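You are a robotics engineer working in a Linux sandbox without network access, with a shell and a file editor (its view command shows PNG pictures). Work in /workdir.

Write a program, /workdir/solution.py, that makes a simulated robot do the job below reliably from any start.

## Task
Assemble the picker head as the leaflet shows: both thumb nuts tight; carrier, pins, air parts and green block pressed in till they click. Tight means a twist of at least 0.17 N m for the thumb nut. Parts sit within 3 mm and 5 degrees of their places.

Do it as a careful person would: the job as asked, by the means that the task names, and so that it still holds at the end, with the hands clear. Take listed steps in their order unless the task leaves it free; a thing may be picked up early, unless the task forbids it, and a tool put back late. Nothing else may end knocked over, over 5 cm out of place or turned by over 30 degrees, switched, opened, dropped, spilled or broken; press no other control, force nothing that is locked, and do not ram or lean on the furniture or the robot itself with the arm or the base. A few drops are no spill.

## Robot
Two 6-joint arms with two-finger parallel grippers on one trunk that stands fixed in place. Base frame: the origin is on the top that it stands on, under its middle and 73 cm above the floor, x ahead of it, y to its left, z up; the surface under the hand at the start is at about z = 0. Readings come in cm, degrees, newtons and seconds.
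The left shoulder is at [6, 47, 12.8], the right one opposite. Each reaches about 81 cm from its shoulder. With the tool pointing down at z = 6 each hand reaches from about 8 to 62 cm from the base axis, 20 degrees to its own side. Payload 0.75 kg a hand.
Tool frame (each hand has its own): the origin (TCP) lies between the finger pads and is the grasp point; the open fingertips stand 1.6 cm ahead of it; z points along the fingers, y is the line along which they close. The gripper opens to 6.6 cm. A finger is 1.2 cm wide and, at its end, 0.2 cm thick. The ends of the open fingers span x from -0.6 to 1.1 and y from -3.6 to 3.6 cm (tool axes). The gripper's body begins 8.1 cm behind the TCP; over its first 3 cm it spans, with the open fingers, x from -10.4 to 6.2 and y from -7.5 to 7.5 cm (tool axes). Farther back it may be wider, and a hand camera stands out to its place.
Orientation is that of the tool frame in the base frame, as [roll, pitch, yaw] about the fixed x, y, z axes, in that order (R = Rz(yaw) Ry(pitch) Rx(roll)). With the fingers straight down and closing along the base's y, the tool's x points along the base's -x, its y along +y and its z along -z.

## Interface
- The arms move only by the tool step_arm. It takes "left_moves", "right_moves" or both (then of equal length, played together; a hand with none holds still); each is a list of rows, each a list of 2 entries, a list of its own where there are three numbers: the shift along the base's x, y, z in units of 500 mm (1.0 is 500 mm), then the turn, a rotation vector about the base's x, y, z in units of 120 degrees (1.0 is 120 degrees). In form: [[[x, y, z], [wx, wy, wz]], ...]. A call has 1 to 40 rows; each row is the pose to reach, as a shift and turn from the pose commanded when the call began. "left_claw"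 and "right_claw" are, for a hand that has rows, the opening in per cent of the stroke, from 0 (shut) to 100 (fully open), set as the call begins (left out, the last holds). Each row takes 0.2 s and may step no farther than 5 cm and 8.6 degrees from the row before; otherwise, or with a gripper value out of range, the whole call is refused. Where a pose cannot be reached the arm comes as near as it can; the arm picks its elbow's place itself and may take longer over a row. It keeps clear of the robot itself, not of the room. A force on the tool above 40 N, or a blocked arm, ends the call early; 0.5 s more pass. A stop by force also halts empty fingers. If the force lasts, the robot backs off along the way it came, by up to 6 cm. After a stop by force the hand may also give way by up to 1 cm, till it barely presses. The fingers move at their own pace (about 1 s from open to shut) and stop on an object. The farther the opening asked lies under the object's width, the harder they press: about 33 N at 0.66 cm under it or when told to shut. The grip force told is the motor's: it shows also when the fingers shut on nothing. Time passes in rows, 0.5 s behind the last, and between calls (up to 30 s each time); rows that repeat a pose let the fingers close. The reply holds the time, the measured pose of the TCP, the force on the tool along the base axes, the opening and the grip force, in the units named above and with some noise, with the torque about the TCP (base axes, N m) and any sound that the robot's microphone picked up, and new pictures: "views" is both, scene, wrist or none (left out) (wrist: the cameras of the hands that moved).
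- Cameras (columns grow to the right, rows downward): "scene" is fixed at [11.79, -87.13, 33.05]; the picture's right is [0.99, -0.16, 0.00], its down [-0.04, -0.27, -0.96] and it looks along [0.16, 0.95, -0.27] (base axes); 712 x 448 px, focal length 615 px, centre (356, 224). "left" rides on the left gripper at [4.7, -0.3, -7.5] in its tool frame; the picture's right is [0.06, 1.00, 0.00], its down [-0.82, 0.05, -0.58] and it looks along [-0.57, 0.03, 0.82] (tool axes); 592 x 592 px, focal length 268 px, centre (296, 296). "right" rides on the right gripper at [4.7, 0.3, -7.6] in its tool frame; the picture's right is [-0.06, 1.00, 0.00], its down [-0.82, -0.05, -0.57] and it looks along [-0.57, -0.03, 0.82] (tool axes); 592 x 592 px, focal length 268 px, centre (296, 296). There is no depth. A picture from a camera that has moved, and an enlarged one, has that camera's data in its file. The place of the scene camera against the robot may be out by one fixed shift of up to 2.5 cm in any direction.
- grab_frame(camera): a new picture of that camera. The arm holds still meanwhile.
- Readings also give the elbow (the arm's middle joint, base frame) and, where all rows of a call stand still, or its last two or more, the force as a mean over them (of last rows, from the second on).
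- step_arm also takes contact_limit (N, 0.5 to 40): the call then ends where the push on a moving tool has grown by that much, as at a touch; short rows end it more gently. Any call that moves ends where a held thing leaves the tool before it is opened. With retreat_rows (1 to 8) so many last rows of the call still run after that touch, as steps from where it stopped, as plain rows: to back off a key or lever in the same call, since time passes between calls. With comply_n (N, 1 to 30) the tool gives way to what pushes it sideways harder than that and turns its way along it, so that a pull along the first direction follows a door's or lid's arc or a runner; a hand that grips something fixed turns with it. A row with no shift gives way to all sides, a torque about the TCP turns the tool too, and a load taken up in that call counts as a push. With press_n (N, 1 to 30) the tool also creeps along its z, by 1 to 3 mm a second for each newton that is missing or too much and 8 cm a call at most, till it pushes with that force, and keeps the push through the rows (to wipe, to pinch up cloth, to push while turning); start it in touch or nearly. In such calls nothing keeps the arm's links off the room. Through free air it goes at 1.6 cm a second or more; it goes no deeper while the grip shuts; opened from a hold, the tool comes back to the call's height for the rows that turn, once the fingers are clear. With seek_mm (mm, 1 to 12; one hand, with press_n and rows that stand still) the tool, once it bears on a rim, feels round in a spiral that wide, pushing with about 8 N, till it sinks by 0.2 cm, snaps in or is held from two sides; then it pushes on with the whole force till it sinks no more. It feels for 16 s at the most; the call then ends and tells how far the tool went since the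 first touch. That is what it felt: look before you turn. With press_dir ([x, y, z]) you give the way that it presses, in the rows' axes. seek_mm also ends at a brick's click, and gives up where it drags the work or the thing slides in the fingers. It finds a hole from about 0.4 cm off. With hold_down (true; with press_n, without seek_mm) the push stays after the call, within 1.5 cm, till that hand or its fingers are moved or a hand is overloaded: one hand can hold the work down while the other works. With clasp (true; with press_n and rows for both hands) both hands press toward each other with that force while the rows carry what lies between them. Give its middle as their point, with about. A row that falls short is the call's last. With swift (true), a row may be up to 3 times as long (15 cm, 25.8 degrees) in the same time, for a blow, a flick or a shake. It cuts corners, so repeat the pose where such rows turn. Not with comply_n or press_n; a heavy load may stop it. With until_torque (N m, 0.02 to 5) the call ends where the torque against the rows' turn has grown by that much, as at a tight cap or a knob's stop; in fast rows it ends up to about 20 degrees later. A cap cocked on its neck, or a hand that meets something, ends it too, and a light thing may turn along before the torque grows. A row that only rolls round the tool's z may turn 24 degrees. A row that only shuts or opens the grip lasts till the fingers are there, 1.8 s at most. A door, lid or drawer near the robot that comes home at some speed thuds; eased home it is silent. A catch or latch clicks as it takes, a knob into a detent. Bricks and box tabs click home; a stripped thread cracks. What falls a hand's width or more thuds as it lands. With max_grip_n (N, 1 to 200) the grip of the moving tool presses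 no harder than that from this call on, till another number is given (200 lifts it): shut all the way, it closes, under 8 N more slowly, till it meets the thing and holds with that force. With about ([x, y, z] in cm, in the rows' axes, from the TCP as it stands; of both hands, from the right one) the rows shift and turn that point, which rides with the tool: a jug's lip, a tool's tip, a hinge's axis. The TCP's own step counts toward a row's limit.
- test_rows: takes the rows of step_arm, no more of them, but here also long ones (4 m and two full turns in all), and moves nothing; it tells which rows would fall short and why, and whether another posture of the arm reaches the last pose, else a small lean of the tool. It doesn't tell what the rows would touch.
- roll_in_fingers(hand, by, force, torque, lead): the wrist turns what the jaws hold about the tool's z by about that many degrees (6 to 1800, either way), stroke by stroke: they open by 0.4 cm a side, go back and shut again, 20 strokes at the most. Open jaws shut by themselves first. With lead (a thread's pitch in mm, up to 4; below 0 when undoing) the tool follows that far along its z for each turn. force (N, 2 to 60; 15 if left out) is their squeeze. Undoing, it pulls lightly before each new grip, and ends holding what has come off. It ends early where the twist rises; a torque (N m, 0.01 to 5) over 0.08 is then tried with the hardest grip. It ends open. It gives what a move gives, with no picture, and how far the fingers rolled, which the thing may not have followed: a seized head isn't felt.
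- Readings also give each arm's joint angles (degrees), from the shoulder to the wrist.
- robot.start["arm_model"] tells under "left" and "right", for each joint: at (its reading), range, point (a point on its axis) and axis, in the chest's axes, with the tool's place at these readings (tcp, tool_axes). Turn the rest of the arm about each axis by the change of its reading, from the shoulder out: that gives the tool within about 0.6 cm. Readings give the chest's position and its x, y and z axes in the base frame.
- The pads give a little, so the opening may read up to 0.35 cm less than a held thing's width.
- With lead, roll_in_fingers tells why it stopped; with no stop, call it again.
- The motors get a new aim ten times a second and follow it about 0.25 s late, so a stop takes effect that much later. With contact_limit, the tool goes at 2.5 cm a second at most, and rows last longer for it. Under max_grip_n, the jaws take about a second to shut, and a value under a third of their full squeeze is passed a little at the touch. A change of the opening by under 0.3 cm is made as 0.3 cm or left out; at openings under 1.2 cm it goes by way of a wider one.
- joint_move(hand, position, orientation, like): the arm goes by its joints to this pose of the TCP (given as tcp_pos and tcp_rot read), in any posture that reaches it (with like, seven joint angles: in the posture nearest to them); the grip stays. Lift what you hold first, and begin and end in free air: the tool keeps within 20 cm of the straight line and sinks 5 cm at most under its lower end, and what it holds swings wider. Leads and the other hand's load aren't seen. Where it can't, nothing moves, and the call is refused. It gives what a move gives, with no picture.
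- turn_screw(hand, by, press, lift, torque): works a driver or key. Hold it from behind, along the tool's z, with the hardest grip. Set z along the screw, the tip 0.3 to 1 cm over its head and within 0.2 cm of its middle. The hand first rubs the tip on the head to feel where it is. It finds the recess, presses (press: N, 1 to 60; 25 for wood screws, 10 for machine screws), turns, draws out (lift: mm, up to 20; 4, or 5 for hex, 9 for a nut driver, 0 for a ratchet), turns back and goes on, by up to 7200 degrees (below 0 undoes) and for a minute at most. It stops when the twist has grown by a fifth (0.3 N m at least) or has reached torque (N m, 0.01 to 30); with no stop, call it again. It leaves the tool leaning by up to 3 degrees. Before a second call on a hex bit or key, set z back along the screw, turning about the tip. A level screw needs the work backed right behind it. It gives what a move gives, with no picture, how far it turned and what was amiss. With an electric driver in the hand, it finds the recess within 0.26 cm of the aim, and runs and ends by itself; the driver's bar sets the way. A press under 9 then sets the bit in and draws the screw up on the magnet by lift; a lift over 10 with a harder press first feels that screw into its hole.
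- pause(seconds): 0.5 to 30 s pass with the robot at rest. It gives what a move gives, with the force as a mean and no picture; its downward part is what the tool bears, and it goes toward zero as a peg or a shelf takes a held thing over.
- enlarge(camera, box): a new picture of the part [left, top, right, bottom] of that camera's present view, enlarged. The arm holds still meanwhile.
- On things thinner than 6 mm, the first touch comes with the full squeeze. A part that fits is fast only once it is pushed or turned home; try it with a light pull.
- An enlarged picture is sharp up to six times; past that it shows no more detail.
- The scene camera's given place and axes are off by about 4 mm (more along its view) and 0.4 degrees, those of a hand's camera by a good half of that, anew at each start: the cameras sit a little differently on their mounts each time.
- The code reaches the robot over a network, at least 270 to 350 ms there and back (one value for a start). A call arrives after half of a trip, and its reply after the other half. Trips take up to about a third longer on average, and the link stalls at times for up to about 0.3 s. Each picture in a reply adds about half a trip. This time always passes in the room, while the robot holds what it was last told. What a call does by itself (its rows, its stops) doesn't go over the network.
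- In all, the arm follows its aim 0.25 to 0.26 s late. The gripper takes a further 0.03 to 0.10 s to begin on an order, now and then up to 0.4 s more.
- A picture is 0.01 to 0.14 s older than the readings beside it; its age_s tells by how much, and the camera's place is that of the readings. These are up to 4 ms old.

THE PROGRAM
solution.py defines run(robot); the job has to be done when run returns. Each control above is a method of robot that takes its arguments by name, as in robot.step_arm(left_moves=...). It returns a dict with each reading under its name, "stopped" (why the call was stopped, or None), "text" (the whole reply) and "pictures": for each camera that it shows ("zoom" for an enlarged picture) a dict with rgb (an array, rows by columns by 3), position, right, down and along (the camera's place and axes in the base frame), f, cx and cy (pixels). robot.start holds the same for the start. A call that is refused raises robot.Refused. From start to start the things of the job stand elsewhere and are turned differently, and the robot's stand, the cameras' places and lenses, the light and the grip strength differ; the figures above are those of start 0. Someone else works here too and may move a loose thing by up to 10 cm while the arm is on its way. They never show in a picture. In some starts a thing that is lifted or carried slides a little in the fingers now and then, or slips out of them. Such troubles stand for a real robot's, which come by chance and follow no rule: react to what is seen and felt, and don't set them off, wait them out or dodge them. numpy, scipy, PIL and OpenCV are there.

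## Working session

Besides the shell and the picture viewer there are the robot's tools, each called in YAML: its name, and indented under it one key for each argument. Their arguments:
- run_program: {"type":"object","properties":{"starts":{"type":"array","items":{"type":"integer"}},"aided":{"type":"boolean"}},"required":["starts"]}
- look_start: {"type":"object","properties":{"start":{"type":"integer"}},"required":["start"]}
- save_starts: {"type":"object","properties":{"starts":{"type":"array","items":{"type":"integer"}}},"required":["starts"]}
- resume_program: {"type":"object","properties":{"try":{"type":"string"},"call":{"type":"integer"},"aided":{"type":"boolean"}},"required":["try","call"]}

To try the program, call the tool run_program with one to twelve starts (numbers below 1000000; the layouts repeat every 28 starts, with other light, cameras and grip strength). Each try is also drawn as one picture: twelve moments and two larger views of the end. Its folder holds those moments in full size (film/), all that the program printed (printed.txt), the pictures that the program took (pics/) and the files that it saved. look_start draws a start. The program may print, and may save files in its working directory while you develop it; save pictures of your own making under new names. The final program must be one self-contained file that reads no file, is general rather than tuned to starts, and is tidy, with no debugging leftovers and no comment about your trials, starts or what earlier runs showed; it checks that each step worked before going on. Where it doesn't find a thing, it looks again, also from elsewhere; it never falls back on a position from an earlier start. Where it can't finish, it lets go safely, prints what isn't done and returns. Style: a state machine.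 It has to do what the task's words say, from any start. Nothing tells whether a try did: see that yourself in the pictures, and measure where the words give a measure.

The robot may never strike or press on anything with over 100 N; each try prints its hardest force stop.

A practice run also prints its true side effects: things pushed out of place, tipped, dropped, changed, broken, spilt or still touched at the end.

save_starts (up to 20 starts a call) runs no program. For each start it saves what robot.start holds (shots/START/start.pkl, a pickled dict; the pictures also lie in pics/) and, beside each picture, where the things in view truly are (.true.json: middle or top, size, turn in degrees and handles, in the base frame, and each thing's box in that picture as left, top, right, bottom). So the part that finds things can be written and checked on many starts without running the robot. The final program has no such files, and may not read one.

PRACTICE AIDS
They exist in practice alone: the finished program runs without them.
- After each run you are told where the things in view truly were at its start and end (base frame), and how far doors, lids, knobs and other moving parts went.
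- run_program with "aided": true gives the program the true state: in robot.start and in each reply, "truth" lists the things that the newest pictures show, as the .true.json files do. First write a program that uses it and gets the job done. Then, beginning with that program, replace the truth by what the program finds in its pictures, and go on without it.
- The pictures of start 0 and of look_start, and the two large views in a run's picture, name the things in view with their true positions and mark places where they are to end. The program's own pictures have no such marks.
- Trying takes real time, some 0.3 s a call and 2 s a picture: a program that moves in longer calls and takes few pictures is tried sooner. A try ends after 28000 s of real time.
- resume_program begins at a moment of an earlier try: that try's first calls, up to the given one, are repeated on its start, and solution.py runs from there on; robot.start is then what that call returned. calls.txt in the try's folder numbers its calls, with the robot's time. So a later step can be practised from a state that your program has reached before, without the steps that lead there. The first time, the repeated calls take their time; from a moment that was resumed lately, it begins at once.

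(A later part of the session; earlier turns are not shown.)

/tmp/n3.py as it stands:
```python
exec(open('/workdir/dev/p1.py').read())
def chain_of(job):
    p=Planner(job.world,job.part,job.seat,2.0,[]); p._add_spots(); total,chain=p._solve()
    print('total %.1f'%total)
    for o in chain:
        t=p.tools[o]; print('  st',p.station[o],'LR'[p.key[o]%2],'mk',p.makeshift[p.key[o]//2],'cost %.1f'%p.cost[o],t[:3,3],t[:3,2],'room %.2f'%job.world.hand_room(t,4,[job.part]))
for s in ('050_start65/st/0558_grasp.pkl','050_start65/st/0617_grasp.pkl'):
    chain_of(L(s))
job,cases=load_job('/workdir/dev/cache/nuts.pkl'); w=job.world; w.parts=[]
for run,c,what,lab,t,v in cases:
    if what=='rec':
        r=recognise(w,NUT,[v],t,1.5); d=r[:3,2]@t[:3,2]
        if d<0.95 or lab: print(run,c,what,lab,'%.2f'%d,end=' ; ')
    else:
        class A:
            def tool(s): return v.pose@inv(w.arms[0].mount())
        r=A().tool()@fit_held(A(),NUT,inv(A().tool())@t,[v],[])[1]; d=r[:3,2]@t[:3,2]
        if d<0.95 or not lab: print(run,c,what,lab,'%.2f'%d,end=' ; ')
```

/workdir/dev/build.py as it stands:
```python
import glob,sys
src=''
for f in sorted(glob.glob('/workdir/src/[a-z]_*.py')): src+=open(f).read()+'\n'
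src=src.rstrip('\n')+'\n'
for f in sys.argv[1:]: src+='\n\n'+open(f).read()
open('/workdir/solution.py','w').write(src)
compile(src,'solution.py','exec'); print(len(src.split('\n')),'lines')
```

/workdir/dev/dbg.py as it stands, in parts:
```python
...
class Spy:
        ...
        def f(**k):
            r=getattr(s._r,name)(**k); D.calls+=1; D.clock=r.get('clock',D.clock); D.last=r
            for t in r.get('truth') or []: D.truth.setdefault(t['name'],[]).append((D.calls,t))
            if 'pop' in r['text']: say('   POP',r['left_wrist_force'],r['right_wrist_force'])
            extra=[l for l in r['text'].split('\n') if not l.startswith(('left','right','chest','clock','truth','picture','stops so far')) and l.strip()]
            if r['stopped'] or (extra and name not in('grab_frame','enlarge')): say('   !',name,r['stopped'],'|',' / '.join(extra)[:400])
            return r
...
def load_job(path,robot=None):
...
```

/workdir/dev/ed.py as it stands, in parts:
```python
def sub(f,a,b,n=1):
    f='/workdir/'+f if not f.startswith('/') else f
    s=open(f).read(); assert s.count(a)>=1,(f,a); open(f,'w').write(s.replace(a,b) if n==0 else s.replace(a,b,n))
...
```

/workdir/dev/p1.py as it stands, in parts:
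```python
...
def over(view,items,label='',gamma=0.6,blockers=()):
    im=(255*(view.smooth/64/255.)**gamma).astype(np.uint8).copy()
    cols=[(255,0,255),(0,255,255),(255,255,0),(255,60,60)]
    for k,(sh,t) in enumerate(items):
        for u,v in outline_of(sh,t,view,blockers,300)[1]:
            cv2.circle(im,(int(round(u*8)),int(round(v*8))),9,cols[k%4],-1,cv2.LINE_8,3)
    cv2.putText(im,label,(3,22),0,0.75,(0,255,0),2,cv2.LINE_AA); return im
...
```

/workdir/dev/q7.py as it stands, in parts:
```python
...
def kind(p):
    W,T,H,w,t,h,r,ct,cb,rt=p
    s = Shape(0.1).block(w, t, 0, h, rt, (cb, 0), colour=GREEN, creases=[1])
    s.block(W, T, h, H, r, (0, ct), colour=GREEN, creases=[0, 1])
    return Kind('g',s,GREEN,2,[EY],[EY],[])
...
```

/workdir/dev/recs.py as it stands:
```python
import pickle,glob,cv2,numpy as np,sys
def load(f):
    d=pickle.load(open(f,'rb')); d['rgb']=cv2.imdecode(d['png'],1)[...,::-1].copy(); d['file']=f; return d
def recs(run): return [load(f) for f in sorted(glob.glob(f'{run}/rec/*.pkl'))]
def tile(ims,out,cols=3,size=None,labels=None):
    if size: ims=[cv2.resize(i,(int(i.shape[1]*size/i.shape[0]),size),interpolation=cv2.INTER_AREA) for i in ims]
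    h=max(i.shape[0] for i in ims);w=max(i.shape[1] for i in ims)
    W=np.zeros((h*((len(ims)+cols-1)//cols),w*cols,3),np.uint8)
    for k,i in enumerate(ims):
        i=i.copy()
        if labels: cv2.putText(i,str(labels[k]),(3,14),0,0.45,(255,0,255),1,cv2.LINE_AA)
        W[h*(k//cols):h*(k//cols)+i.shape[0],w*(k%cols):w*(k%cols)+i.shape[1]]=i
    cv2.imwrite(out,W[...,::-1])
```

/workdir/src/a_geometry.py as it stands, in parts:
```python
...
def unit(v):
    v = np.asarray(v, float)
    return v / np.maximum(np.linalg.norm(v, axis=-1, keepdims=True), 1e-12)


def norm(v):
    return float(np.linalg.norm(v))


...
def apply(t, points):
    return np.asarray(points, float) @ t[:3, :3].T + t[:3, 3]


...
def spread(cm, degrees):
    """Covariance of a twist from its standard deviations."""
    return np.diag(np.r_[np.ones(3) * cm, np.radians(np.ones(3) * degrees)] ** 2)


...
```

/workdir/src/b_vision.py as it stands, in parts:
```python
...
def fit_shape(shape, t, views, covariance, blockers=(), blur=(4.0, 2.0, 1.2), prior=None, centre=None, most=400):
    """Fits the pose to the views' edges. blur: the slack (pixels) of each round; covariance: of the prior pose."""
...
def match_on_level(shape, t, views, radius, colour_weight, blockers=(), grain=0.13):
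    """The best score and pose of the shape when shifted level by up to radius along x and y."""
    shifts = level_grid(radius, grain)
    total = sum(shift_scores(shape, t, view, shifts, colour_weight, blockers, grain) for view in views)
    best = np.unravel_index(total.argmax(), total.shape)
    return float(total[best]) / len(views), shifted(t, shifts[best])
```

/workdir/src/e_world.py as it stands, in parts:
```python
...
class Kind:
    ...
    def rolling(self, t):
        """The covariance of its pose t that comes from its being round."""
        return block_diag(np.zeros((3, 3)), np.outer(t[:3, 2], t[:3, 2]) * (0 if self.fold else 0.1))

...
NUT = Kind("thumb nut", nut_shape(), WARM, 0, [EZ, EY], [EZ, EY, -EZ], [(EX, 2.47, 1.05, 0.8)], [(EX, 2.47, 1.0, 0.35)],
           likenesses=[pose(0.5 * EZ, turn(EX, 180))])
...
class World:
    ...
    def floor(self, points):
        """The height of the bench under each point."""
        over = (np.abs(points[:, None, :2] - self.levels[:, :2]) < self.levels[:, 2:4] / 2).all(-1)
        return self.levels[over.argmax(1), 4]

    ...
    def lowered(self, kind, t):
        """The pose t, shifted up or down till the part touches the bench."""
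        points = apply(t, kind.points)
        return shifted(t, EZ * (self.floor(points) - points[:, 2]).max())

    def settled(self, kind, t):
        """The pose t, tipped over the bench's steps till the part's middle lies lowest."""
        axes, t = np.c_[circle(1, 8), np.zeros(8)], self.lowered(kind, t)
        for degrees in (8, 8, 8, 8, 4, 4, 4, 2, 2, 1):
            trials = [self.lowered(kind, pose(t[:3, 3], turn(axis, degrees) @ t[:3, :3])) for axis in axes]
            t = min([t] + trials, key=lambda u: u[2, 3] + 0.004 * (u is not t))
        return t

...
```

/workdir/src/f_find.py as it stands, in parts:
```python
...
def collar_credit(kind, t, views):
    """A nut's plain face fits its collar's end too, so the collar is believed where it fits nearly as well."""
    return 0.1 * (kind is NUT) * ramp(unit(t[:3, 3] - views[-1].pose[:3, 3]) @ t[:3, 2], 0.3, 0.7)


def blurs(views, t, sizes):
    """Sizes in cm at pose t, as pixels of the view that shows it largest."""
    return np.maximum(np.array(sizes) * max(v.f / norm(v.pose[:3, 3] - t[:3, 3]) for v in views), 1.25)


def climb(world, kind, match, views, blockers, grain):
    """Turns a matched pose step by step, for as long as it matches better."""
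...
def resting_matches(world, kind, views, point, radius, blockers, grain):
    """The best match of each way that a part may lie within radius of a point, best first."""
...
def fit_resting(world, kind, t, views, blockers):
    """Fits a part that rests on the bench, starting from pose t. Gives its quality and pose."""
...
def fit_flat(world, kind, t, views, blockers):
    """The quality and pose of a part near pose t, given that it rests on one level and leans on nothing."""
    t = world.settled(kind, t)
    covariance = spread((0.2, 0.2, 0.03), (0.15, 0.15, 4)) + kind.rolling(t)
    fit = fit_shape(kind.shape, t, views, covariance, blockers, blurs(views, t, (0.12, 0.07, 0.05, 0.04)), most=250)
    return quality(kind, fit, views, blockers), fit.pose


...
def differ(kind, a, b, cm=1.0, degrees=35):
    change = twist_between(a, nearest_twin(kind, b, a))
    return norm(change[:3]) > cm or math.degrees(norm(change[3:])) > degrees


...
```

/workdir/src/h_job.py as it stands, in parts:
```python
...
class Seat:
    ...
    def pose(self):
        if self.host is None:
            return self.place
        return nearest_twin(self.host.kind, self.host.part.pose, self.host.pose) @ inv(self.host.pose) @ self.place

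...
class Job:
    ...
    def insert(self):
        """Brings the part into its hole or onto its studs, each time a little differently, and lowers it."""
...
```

```bash
cd /workdir; sed -n 140,330p src/f_find.py; cat dev/n2.py; grep -n "NUT" src/e_world.py
```

```text
                layers = [cv2.remap(edges, np.float32(pixels), None, cv2.INTER_LINEAR) / 255
                          for edges in view.maps(1)[:8:2]]
            signs.append(np.min([cv2.dilate(layer, near) for layer in layers], 0)[15:-15, 15:-15] * (worths > 0.1))
        return np.max(signs, 0) > 0.5

    def matches(self, kind):
        """The best score and pose here of each way that a part may lie."""
        possible = self.possible(kind)
        for up in kind.ups if possible.any() else ():
            for yaw in kind.yaws(up, min(20, 60 / kind.radius)):
                axes = turn(EZ, yaw) @ swing(up, EZ)
                height = -EZ * (kind.corners @ axes[2]).min()
                scores = sum(worths * shift_scores(kind.shape, pose(anchor + height, axes), view, self.cells - anchor,
                                                   0.25, (), self.GRAIN) for view, anchor, worths in self.seen)
                scores = possible * (scores + 0.05) / (sum(worths for _, _, worths in self.seen) + 0.2)
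                best = np.unravel_index(scores.argmax(), scores.shape)
                yield float(scores[best]), pose(self.cells[best] + height, axes)


def bench_tiles(world, views):
    views, blockers = world.unexplained(views), world.blockers()
    tiles = [Tile(world, (x, y, 0), views, blockers) for x in range(-33, 16, 6) for y in range(-39, 34, 6)]
    return [tile for tile in tiles if tile.seen]


def best_views(world, views, point):
    """The three views, or fewer, that show a point best; the very best comes last."""
    worths = np.array([worth(view, point[None], world.blockers())[0] for view in views])
    return [views[k] for k in np.argsort(worths)[-3:] if worths[k] > 0.4 * worths.max(initial=0)]


class Sightings:
    """The places on the bench that look like a part of one kind. They are fitted only as they are asked for."""

    def __init__(self, world, kind, views, tiles):
        self.world, self.kind, self.views = world, kind, views
        self.places, self.fits = [], {}
        world.check_in()
        for _, t in sorted((match for tile in tiles for match in tile.matches(kind)), key=lambda m: -m[0])[:400]:
            if all(norm((t - other.pose)[:2, 3]) > max(0.8 * kind.radius, 1.8) for other in self.places):
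                self.places.append(Part(kind, t))

    def is_free(self, part):
        return self.world.admits(part) and not any(part.overlaps(other) for other in self.world.parts)

    def best(self, count):
        """The qualities and parts in the most likely places that no known part takes up, best first."""
        places = list(itertools.islice(filter(self.is_free, self.places), count))
        for place in places:
            views = [] if place in self.fits else best_views(self.world, self.views, place.pose[:3, 3])
            if views:
                self.world.check_in()
                part = Part(self.kind, recognise(self.world, self.kind, views, place.pose, 1.0), views)
                self.fits[place] = agreement(self.world, part, views), part
        fits = [self.fits[place] for place in places if place in self.fits]
        return sorted((f for f in fits if self.is_free(f[1])), key=lambda f: -f[0])


def racked_pins(world, views):
    """The pins that the views show standing in the rack, other than those that are known."""
    pins = []
    for hole in PIN_HOLES:
        pin = Part(PIN, pose((*hole, RACK_TOP - 0.88 + PIN.height / 2)), racked=True)
        chosen = best_views(world, views, pin.pose[:3, 3] + EZ)
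        if chosen and not any(pin.overlaps(other) for other in world.parts) and agreement(world, pin, chosen) > RACKED:
            pins.append(pin)
    return pins


def merit(score, part):
    """Ranks fits of different kinds. Of two that fit about as well, the taller one explains more of what is seen."""
    return score + 0.02 * part.kind.height


def find_parts(world, kinds, views):
    """Adds a part for each of the listed kinds to the world, the clearest first. Gives those that are in doubt."""
    tiles, kinds, doubtful = bench_tiles(world, views), list(kinds), []
    sightings = {kind: Sightings(world, kind, views, tiles) for kind in dict.fromkeys(kinds)}
    while True:
        found = [f for kind in dict.fromkeys(kinds) for f in sightings[kind].best(2 + kinds.count(kind))
                 if f[0] > THERE - 0.1]
        if not found:
            return doubtful
        score, part = max(found, key=lambda f: merit(*f))
        kinds.remove(part.kind)
        world.parts.append(part)
        if score < SURE:
            doubtful.append(part)


def is_mistaken(world, part, kinds):
    """Whether one of these other kinds explains the part's views better."""
    rivals = [Part(kind, recognise(world, kind, part.views, part.pose, 1.5)) for kind in kinds]
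    rivals = [part] + [rival for rival in rivals if rival.overlaps(part)]
    return max(rivals, key=lambda each: merit(agreement(world, each, part.views), each)) is not part


def nearest_twin(kind, t, like):
    """Of the poses that are the same as t for this kind of part, the one turned most like another pose."""
    twins = t @ kind.twins()
    best = twins[np.argmax(np.einsum("nij,ij->n", twins[:, :3, :3], like[:3, :3]))]
    return best if kind.fold else pose(best[:3, 3], swing(like[:3, 2], best[:3, 2]) @ like[:3, :3])


def differ(kind, a, b, cm=1.0, degrees=35):
    change = twist_between(a, nearest_twin(kind, b, a))
    return norm(change[:3]) > cm or math.degrees(norm(change[3:])) > degrees


def grip_point(t):
    """Where the pads hold a part that has pose t in the tool's frame."""
    along = (FINGERTIP / 2 - t[:3, 3]) @ t[:3, 2]
    return t[:3, 3] + t[:3, 2] * along * (abs(t[1, 2]) < 0.7)


def squeezed(kind, t):
    """A part's pose in the tool's frame once the pads have squared and centred it."""
    closing = max((sign * axis for axis in t[:3, :3].T for sign in (1, -1)), key=lambda v: v[1])
    if not kind.fold and abs(t[1, 2]) < 0.7:
        closing = unit(cross(t[:3, 2], cross(EY, t[:3, 2])))
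    return twisted(t, np.r_[0, -grip_point(t)[1], 0, rotvec(swing(closing, EY))], grip_point(t))


def fit_held(arm, kind, in_hand, views, blockers):
    """The quality and the pose in the tool's frame of a held part, which may have slid or swung between the pads.

    The spring's outline tells little, so it is taken to have moved only on strong evidence.
    """
    tool = arm.tool()
    frame = block_diag(tool[:3, :3], tool[:3, :3])
    per_cm = views[-1].f / norm(views[-1].pose[:3, 3] - tool[:3, 3])
    play, evidence = (0.02, 0.12) if kind is SPRING else (0.1, 0.04)

    def fitted(start, looseness):
        covariance = frame @ spread((looseness, 0.04, looseness), (15 * play, 40 * looseness, 15 * play)) @ frame.T
        t, blur = tool @ start, blurs(views, tool, (0.12, 0.08, 0.05, 0.03))
        fits = [fit_shape(kind.shape, t @ like, views, covariance + kind.rolling(t), blockers, blur,
                          centre=apply(tool, grip_point(start))) for like in kind.likenesses]
        fit = max(fits, key=lambda f: f.score + 0.03 * (f is fits[0]) + 1.4 * collar_credit(kind, f.pose, views))
        return quality(kind, fit, views, blockers), inv(tool) @ fit.pose

    trials = []
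    for degrees in (-30, -20, -10, 0, 10, 20, 30):
        for depth in (-0.5, 0, 0.5, 1.0):
            t = tool @ twisted(in_hand, np.r_[0, 0, depth, 0, math.radians(degrees), 0], FINGERTIP / 2)
            score, slide = best_slide(slide_scores(kind.shape, t, views[-1], 14, 4, 0.25, blockers), 4, 60)
            trials.append((score - 0.0005 * abs(degrees) - 0.03 * abs(depth),
                           inv(tool) @ shifted(t, views[-1].pose[:3, 1] * slide[1] / per_cm)))
    kept = fitted(in_hand, play)
    moved = max((fitted(t, 0.3) for _, t in sorted(trials, key=lambda m: -m[0])[:2]), key=lambda f: f[0])
    return moved if moved[0] > kept[0] + evidence else kept


def refit(world, part, views, covariance=spread((0.2, 0.2, 0.05), 4)):
    """Corrects the pose of the carrier, which sways and tips on its rod."""
    blur = blurs(views, part.pose, (0.2, 0.14, 0.09, 0.06, 0.04, 0.03))
    fit = max((fit_shape(part.kind.shape, part.pose, views[-1:], covariance, world.solids([part]), blur[first:])
               for first in (0, 3)), key=lambda f: f.score)
    if fit.score > 0.4:
        part.put(fit.pose)


def fit_seated(world, part, seat, views):
    """The quality and the pose of a part that should be in its seat, but may stand proud of it or lean."""
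    kind, home = part.kind, seat.pose
    blockers = world.bench.solids + world.solids([part])
    if kind is PISTON:
        blockers = [Well(seat.mouth(), BORE)]
    blur = blurs(views, home, (0.15, 0.1, 0.06, 0.04))
    fits = []
    for height in np.arange(0, seat.entry + 0.3, max(0.35, seat.entry / 8)):
        for like in kind.likenesses:
            t = lifted(home, height) @ like
            foot = t[:3, 3] - EZ * kind.height / 2
            fit = fit_shape(kind.shape, t, views, spread((0.06, 0.06, 0.3), 4) + kind.rolling(t), blockers, blur,
                            centre=foot, most=250)
            fits.append((quality(kind, fit, views, blockers) - 0.03 * (height > 0), fit.pose))
    return max(fits, key=lambda f: f[0] + collar_credit(kind, f[1], views))


def redness(view, middle, radii):
    """How red a view is on level circles round a point."""
    points = np.vstack([np.c_[circle(radius, 60), np.zeros(60)] for radius in radii]) + middle
    return float(colour_shares(view.sample(view.project(points)))[RED].mean())
exec(open('/workdir/dev/p1.py').read())
job,cases=load_job('/workdir/dev/cache/nuts.pkl'); w=job.world
for run,c,what,lab,t,v in cases:
    r=[]
    for like in NUT.likenesses:
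        u=t@like
        f=fit_shape(NUT.shape,u,[v],spread(0.15,4)+NUT.rolling(u),(),blurs([v],u,(0.12,0.08,0.05,0.03)),most=250)
        r.append((f.score,f.count,quality(NUT,f,[v],())))
    s=unit(v.pose[:3,3]-t[:3,3])@t[:3,2]
    print(run[4:],c,what,lab,'z%.1f'%t[2,2],'view %3.0f'%np.degrees(np.arccos(s)),'kept %.2f %3d %.2f'%r[0],'flip %.2f %3d %.2f'%r[1],'| %.2f'%(r[0][2]-r[1][2]),'%3.0f'%((r[0][0]-.5)*r[0][1]-(r[1][0]-.5)*r[1][1]))
62:NUT = Kind("thumb nut", nut_shape(), WARM, 0, [EZ, EY], [EZ, EY, -EZ], [(EX, 2.47, 1.05, 0.8)], [(EX, 2.47, 1.0, 0.35)],
```

```bash
cd /workdir; cat > /tmp/n4.py <<'EOF'
exec(open('/workdir/dev/p1.py').read())
job,cases=load_job('/workdir/dev/cache/nuts.pkl'); w=job.world; w.parts=[]
import builtins
def rec2(world, kind, views, guess, radius, but=()):
    point = guess[:3, 3]
    blockers = world.blockers(but)
    grain = max(0.1, radius / 25, 1.2 * min(norm(v.pose[:3, 3] - point) / v.f for v in views))
    matches = resting_matches(world, kind, views, point, radius, blockers, grain)
    chosen = []
    for match in matches:
        if len(chosen) < 3 and match[0] > 0.7 * matches[0][0] and all(differ(kind, match[1], m[1]) for m in chosen):
            chosen.append(match)
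    starts = []
    for match in chosen:
        tipped = world.settled(kind, match[1])
        if differ(kind, tipped, match[1], 0.1, 4):
            starts.append(match_on_level(kind.shape, tipped, views, 0.6, 0.25, blockers, grain)[1])
        starts.append(climb(world, kind, match, views, blockers, grain)[1])
    fits = [fit_resting(world, kind, t, views, blockers) for t in [guess] + starts]
    free = max(fits, key=lambda f: f[0] + 0.02 * (f is fits[0]))
    fits = [free] + [fit_resting(world, kind, world.lowered(kind, free[1] @ like), views, blockers)
                     for like in kind.likenesses[1:]]
    flats = [fit_flat(world, kind, t, views, blockers) for score, t in fits
             if score > free[0] - 0.15 and np.ptp(world.floor(apply(t, kind.points))) < 0.1]
    fits += [(score + 0.05, t) for score, t in flats]
    return fits
for run,c,what,lab,t,v in cases:
    if what=='rec':
        fits=rec2(w,NUT,[v],t,1.5)
        same=max([f[0] for f in fits if f[1][:3,2]@t[:3,2]>0],default=0); oth=max([f[0] for f in fits if f[1][:3,2]@t[:3,2]<0],default=0)
        s=unit(t[:3,3]-v.pose[:3,3])@t[:3,2]
        print(run[4:],c,lab,'z%.1f s%.2f'%(t[2,2],s),'same %.2f other %.2f  d %.2f'%(same,oth,same-oth), 'dist %.0f'%norm(v.pose[:3,3]-t[:3,3]))
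EOF
python /tmp/n4.py
```

```text
start29 66 0 z1.0 s-0.93 same 0.83 other 0.43  d 0.40 dist 17
start29 504 0 z1.0 s-0.88 same 0.74 other 0.52  d 0.22 dist 14
start30 66 0 z1.0 s-0.85 same 0.88 other 0.40  d 0.49 dist 17
start30 819 0 z1.0 s-0.94 same 0.93 other 0.56  d 0.37 dist 17
start30 822 0 z1.0 s-0.99 same 0.80 other 0.61  d 0.19 dist 15
start32 411 0 z1.0 s-0.92 same 0.89 other 0.60  d 0.29 dist 14
start33 538 29 z0.9 s-0.79 same 0.86 other 0.60  d 0.26 dist 15
start34 450 0 z1.0 s-0.93 same 0.91 other 0.58  d 0.32 dist 15
start36 63 0 z1.0 s-0.93 same 0.79 other 0.31  d 0.48 dist 17
start36 345 0 z1.0 s-0.94 same 0.83 other 0.57  d 0.26 dist 15
start41 60 0 z1.0 s-0.84 same 0.86 other 0.50  d 0.36 dist 17
start44 513 0 z1.0 s-0.91 same 0.77 other 0.49  d 0.28 dist 14
start59 513 0 z1.0 s-0.99 same 0.84 other 0.68  d 0.16 dist 15
start63 519 0 z1.0 s-0.94 same 0.67 other 0.67  d 0.00 dist 15
start65 65 180 z-1.0 s0.87 same 0.85 other 0.62  d 0.23 dist 17
start65 558 180 z-1.0 s1.00 same 0.94 other 0.62  d 0.32 dist 15
start65 574 180 z-1.0 s0.86 same 0.83 other 0.60  d 0.23 dist 17
start65 577 180 z-1.0 s1.00 same 0.92 other 0.60  d 0.32 dist 15
start65 606 180 z-1.0 s0.94 same 0.86 other 0.54  d 0.32 dist 15
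start65 609 180 z-1.0 s1.00 same 0.93 other 0.59  d 0.34 dist 15
start65 613 180 z-1.0 s0.99 same 0.93 other 0.64  d 0.29 dist 15
start65 617 180 z-1.0 s1.00 same 0.92 other 0.60  d 0.32 dist 15
start65 638 90 z0.0 s-0.80 same 0.86 other 0.88  d -0.02 dist 12
start65 655 180 z-1.0 s0.94 same 0.87 other 0.55  d 0.32 dist 15
start65 658 180 z-1.0 s1.00 same 0.91 other 0.62  d 0.28 dist 15
start65 661 180 z-1.0 s1.00 same 0.75 other 0.47  d 0.29 dist 15
start65 664 180 z-1.0 s1.00 same 0.92 other 0.59  d 0.32 dist 15
start65 685 90 z-0.0 s-0.79 same 0.88 other 0.88  d 0.00 dist 12
start65 704 180 z-1.0 s0.94 same 0.88 other 0.56  d 0.32 dist 15
start65 708 180 z-1.0 s1.00 same 0.94 other 0.64  d 0.30 dist 15
start65 712 180 z-1.0 s0.99 same 0.93 other 0.62  d 0.30 dist 14
start65 732 90 z0.0 s0.73 same 0.87 other 0.82  d 0.05 dist 12
start65 736 90 z0.0 s-0.90 same 0.93 other 0.61  d 0.32 dist 11
start66 570 0 z1.0 s-0.93 same 0.95 other 0.60  d 0.35 dist 15
start66 591 0 z1.0 s-0.95 same 0.86 other 0.58  d 0.28 dist 15
start67 501 0 z1.0 s-0.99 same 0.97 other 0.58  d 0.39 dist 15
start67 630 0 z1.0 s-0.95 same 0.90 other 0.46  d 0.44 dist 15
start68 453 29 z0.9 s-0.87 same 0.86 other 0.52  d 0.33 dist 16
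start68 558 0 z1.0 s-0.95 same 0.86 other 0.60  d 0.27 dist 14
```

```bash
cd /workdir; cat dev/p1.py; python dev/n2.py | grep -n "start63"; cat >> /tmp/n4.py <<'EOF'
EOF
sed -i 's/^for run,c,what,lab,t,v in cases:/for run,c,what,lab,t,v in [x for x in cases if x[0].endswith("63")]:/' /tmp/n4.py; cat >> /tmp/n4.py <<'EOF'
        print(t[:3,3]); 
        for f in fits: print('%.2f'%f[0], f[1][:3,3], f[1][:3,2])
EOF
python /tmp/n4.py
```

```text
exec(open('/workdir/solution.py').read())
import glob
World.check_in=lambda s:None
say=lambda *a:None; snap=lambda *a:None
def who(world,points,wanted,but):
    named=[('bench%d'%i,s) for i,s in enumerate(world.bench.solids)]+list(world.furniture.items())+[(p.kind.name,s) for p in world.parts if p not in but for s in p.solids]
    r=sorted(((s.gap(points)-wanted).min(),n) for n,s in named)[0]
    return '%.2f %s'%r
def L(p): return load_job(glob.glob('/workdir/runs/'+p)[0])[0]
import json
def pic(run,call):
    d='/workdir/runs/'+run
    cs=[int(l.split()[0]) for l in open(d+'/calls.txt') if 'enlarge' in l or 'grab' in l]
    fs=sorted([f for f in glob.glob(d+'/pics/*.png') if not f.split('/')[-1].startswith('000')],key=lambda f:int(f.split('/')[-1].split('_')[0]))
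    f=fs[cs.index(call)]; p=json.load(open(f[:-3]+'json')); p['rgb']=cv2.imread(f)[...,::-1]; return p
def over(view,items,label='',gamma=0.6,blockers=()):
    im=(255*(view.smooth/64/255.)**gamma).astype(np.uint8).copy()
    cols=[(255,0,255),(0,255,255),(255,255,0),(255,60,60)]
    for k,(sh,t) in enumerate(items):
        for u,v in outline_of(sh,t,view,blockers,300)[1]:
            cv2.circle(im,(int(round(u*8)),int(round(v*8))),9,cols[k%4],-1,cv2.LINE_8,3)
    cv2.putText(im,label,(3,22),0,0.75,(0,255,0),2,cv2.LINE_AA); return im
import sys; sys.path.insert(0,'/workdir/dev')
from recs import tile
def snaps(run,state): return sorted(glob.glob('/workdir/runs/%s/st/*_%s.pkl'%(run,state)))
def pic_calls(run):
    d='/workdir/runs/'+run
    cs=[(int(l.split()[0]),'enlarge' in l) for l in open(d+'/calls.txt') if 'enlarge' in l or 'grab' in l]
    fs=sorted([f for f in glob.glob(d+'/pics/*.png') if not f.split('/')[-1].startswith('000')],key=lambda f:int(f.split('/')[-1].split('_')[0]))
    return [(c,f.split('_')[-1][:-4]) for (c,z),f in zip(cs,fs)]
def whole_view(job,run,call):
    hand=dict(pic_calls(run))[call]; arm=job.world.arms[hand=='right']; p=pic(run,call)
    arm.reading=View.given_pose(p)@inv(arm.given_mount); arm.q=inverse(inv(arm.shoulder)@arm.reading); arm.opening=6.6
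    arm.state[arm.DRIFT]=0; arm.covariance[arm.DRIFT]=0; arm.covariance[:,arm.DRIFT]=0; arm.covariance[arm.DRIFT,arm.DRIFT]=spread(.07,.2)
    v=arm.view(p); c=v.on_level(v.project(arm.camera()[:3,3]+arm.tool()[:3,:3]@SIGHT),1.0)
    job.world.localise(arm,[v],c); return v
def survey_of(run):
    cache='/workdir/dev/cache/%s.pkl'%run
    if os.path.exists(cache): return load_job_any(cache)
    job=load_job(snaps(run,'choose')[0])[0]; last=int([l for l in open('/workdir/runs/%s/log.txt'%run) if 'leaflet' in l][0].split()[0])
    first=int([l for l in open('/workdir/runs/%s/log.txt'%run) if 'SURVEY' in l][0].split()[0])
    job.world.parts=[]
    views=[whole_view(job,run,c) for c,h in pic_calls(run) if first<c<=last and h!='zoom']
    os.makedirs('/workdir/dev/cache',exist_ok=True); D.job=job
    Pk(open(cache,'wb'),4).dump((job,views,0)); return load_job_any(cache)
def load_job_any(p): return load_job(p+'')
def _on_level(s,pixels,z):
    flat=(np.asarray(pixels,float)-s.centre)/s.f
    rays=unit(np.concatenate([flat,np.ones_like(flat[...,:1])],-1)@s.pose[:3,:3].T); eye=s.pose[:3,3]
    return eye+rays*(z-eye[2])/np.minimum(rays[...,2:],-1e-3)
View.on_level=_on_level
def job_at(run,call):
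    fs=sorted(glob.glob('/workdir/runs/%s/st/*.pkl'%run),key=lambda f:abs(int(f.split('/')[-1][:4])-call))
    return load_job(fs[0])[0]
def close_view(job,run,call,point,opening=None):
    hand=dict(pic_calls(run))[call-1]; arm=job.world.arms[hand=='right']; p=pic(run,call-1)
    arm.reading=View.given_pose(p)@inv(arm.given_mount); arm.q=inverse(inv(arm.shoulder)@arm.reading)
    if opening is not None: arm.opening=opening
    arm.state[arm.DRIFT]=0; arm.covariance[arm.DRIFT]=0; arm.covariance[:,arm.DRIFT]=0; arm.covariance[arm.DRIFT,arm.DRIFT]=spread(.07,.2)
    vs=[arm.view(p),arm.view(pic(run,call))]
    job.world.localise(arm,vs,np.array(point,float)); return vs[1]
38:start63 412 held 1 z1.0 view  32 kept 0.85 114 0.89 flip 0.45 231 0.60 | 0.28  51
39:start63 511 held 0 z1.0 view   1 kept 0.88  88 0.89 flip 0.52 190 0.62 | 0.27  30
40:start63 519 rec 0 z1.0 view  20 kept 0.81 124 0.83 flip 0.49 250 0.60 | 0.23  40
41:start63 528 held 1 z1.0 view  30 kept 0.73 111 0.76 flip 0.41 228 0.54 | 0.22  47
start63 519 0 z1.0 s-0.94 same 0.67 other 0.67  d 0.00 dist 15
[-13.03   8.96   1.59]
0.67 [-12.96   8.78   1.65] [-0.08  0.28  0.96]
0.59 [-13.01   8.92   1.87] [ 0.13 -0.37 -0.92]
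0.54 [-12.9    8.78   1.65] [ 0.01 -0.01  1.  ]
0.67 [-12.97   8.9    1.66] [ 0.  0. -1.]
```

```bash
cd /workdir; cat >> /tmp/n4.py <<'EOF'
        f=fit_shape(NUT.shape,t,[v],spread(0.15,4)+NUT.rolling(t),(),blurs([v],t,(0.12,0.08,0.05,0.03)),most=250)
        print('direct',f.pose[:3,3],f.pose[:3,2],f.score,f.count, w.lowered(NUT,t)[:3,3])
        print('resting from guess',fit_resting(w,NUT,t,[v],w.blockers(()))[0], 'flat', fit_flat(w,NUT,t,[v],w.blockers(()))[0])
        ims=[over(v,[(NUT.shape,f.pose)],'direct'),over(v,[(NUT.shape,fits[0][1])],'free'),over(v,[(NUT.shape,fits[-1][1])],'flip'),over(v,[],'raw')]
        cv2.imwrite('/workdir/pics/a.png',np.hstack([cv2.resize(i,(400,400)) for i in ims])[...,::-1])
EOF
python /tmp/n4.py
```

```text
start63 519 0 z1.0 s-0.94 same 0.67 other 0.67  d 0.00 dist 15
[-13.03   8.96   1.59]
0.67 [-12.96   8.78   1.65] [-0.08  0.28  0.96]
0.59 [-13.01   8.92   1.87] [ 0.13 -0.37 -0.92]
0.54 [-12.9    8.78   1.65] [ 0.01 -0.01  1.  ]
0.67 [-12.97   8.9    1.66] [ 0.  0. -1.]
direct [-13.02   8.99   1.44] [ 0.01 -0.01  1.  ] 0.808339172955924 124.55300333145271 [-13.03   8.96   1.64]
resting from guess 0.6341351960655082 flat 0.8025056608862943
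```

View /workdir/pics/a.png

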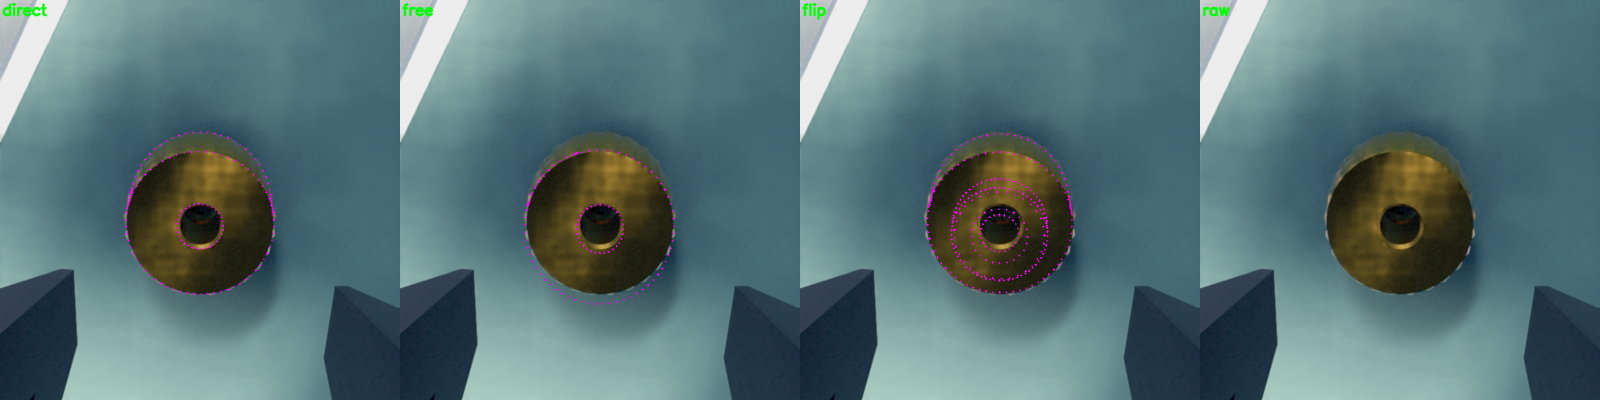

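```bash
cd /workdir; cat > /tmp/e.py <<'EOF'
import sys; sys.path.insert(0,'/workdir/dev'); from ed import *
f='/workdir/src/f_find.py'
sub(f,'''    flats = [fit_flat(world, kind, t, views, blockers) for score, t in fits
             if score > free[0] - 0.15 and np.ptp(world.floor(apply(t, kind.points))) < 0.1]
''','''    likely = [guess] + [t for score, t in fits if score > free[0] - 0.15]
    flats = [fit_flat(world, kind, t, views, blockers) for t in likely
             if np.ptp(world.floor(apply(t, kind.points))) < 0.1]
''')
sub(f,'return 0.1 * (kind is NUT)','return 0.07 * (kind is NUT)')
sub(f,'''        fit = max(fits, key=lambda f: f.score + 0.03 * (f is fits[0]) + 1.4 * collar_credit(kind, f.pose, views))
''','''        fit = max(fits, key=lambda f: f.score + 0.03 * (f is fits[0]) + 2 * collar_credit(kind, f.pose, views))
''')
EOF
cat dev/ed.py; python /tmp/e.py; python dev/build.py dev/dbg.py; python /tmp/n3.py | tail -3; awk 'length>120' src/*.py
```

```text
def sub(f,a,b,n=1):
    f='/workdir/'+f if not f.startswith('/') else f
    s=open(f).read(); assert s.count(a)>=1,(f,a); open(f,'w').write(s.replace(a,b) if n==0 else s.replace(a,b,n))
def between(f,a,b,new):
    f='/workdir/'+f if not f.startswith('/') else f
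    s=open(f).read(); i=s.index(a); j=s.index(b,i+1) if b else len(s); open(f,'w').write(s[:i]+new+s[j:])
2828 lines
  st 6 L mk False cost 0.0 [-13.    -6.     2.68] [ 0.  0. -1.] room 0.22
  st 1 L mk False cost 0.0 [ 0.    4.5  11.25] [ 0.  0. -1.] room 0.82
045_start7 522 held 0 1.00 ; 045_start9 583 held 0 1.00 ; 045_start9 602 held 0 0.99 ; 046_start33 538 rec 29 1.00 ; 046_start36 455 held 0 1.00 ; 050_start63 511 held 0 1.00 ; 050_start65 65 rec 180 1.00 ; 050_start65 558 rec 180 1.00 ; 050_start65 574 rec 180 1.00 ; 050_start65 577 rec 180 1.00 ; 050_start65 588 held 0 1.00 ; 050_start65 606 rec 180 1.00 ; 050_start65 609 rec 180 1.00 ; 050_start65 613 rec 180 1.00 ; 050_start65 617 rec 180 1.00 ; 050_start65 629 held 0 1.00 ; 050_start65 638 rec 90 -1.00 ; 050_start65 647 held 0 -1.00 ; 050_start65 655 rec 180 1.00 ; 050_start65 658 rec 180 1.00 ; 050_start65 661 rec 180 1.00 ; 050_start65 664 rec 180 1.00 ; 050_start65 676 held 0 1.00 ; 050_start65 685 rec 90 -1.00 ; 050_start65 695 held 0 -1.00 ; 050_start65 704 rec 180 1.00 ; 050_start65 708 rec 180 1.00 ; 050_start65 712 rec 180 1.00 ; 050_start65 723 held 0 1.00 ; 050_start65 732 rec 90 1.00 ; 050_start65 736 rec 90 1.00 ; 050_start66 582 held 0 1.00 ; 050_start68 453 rec 29 1.00 ; 
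```

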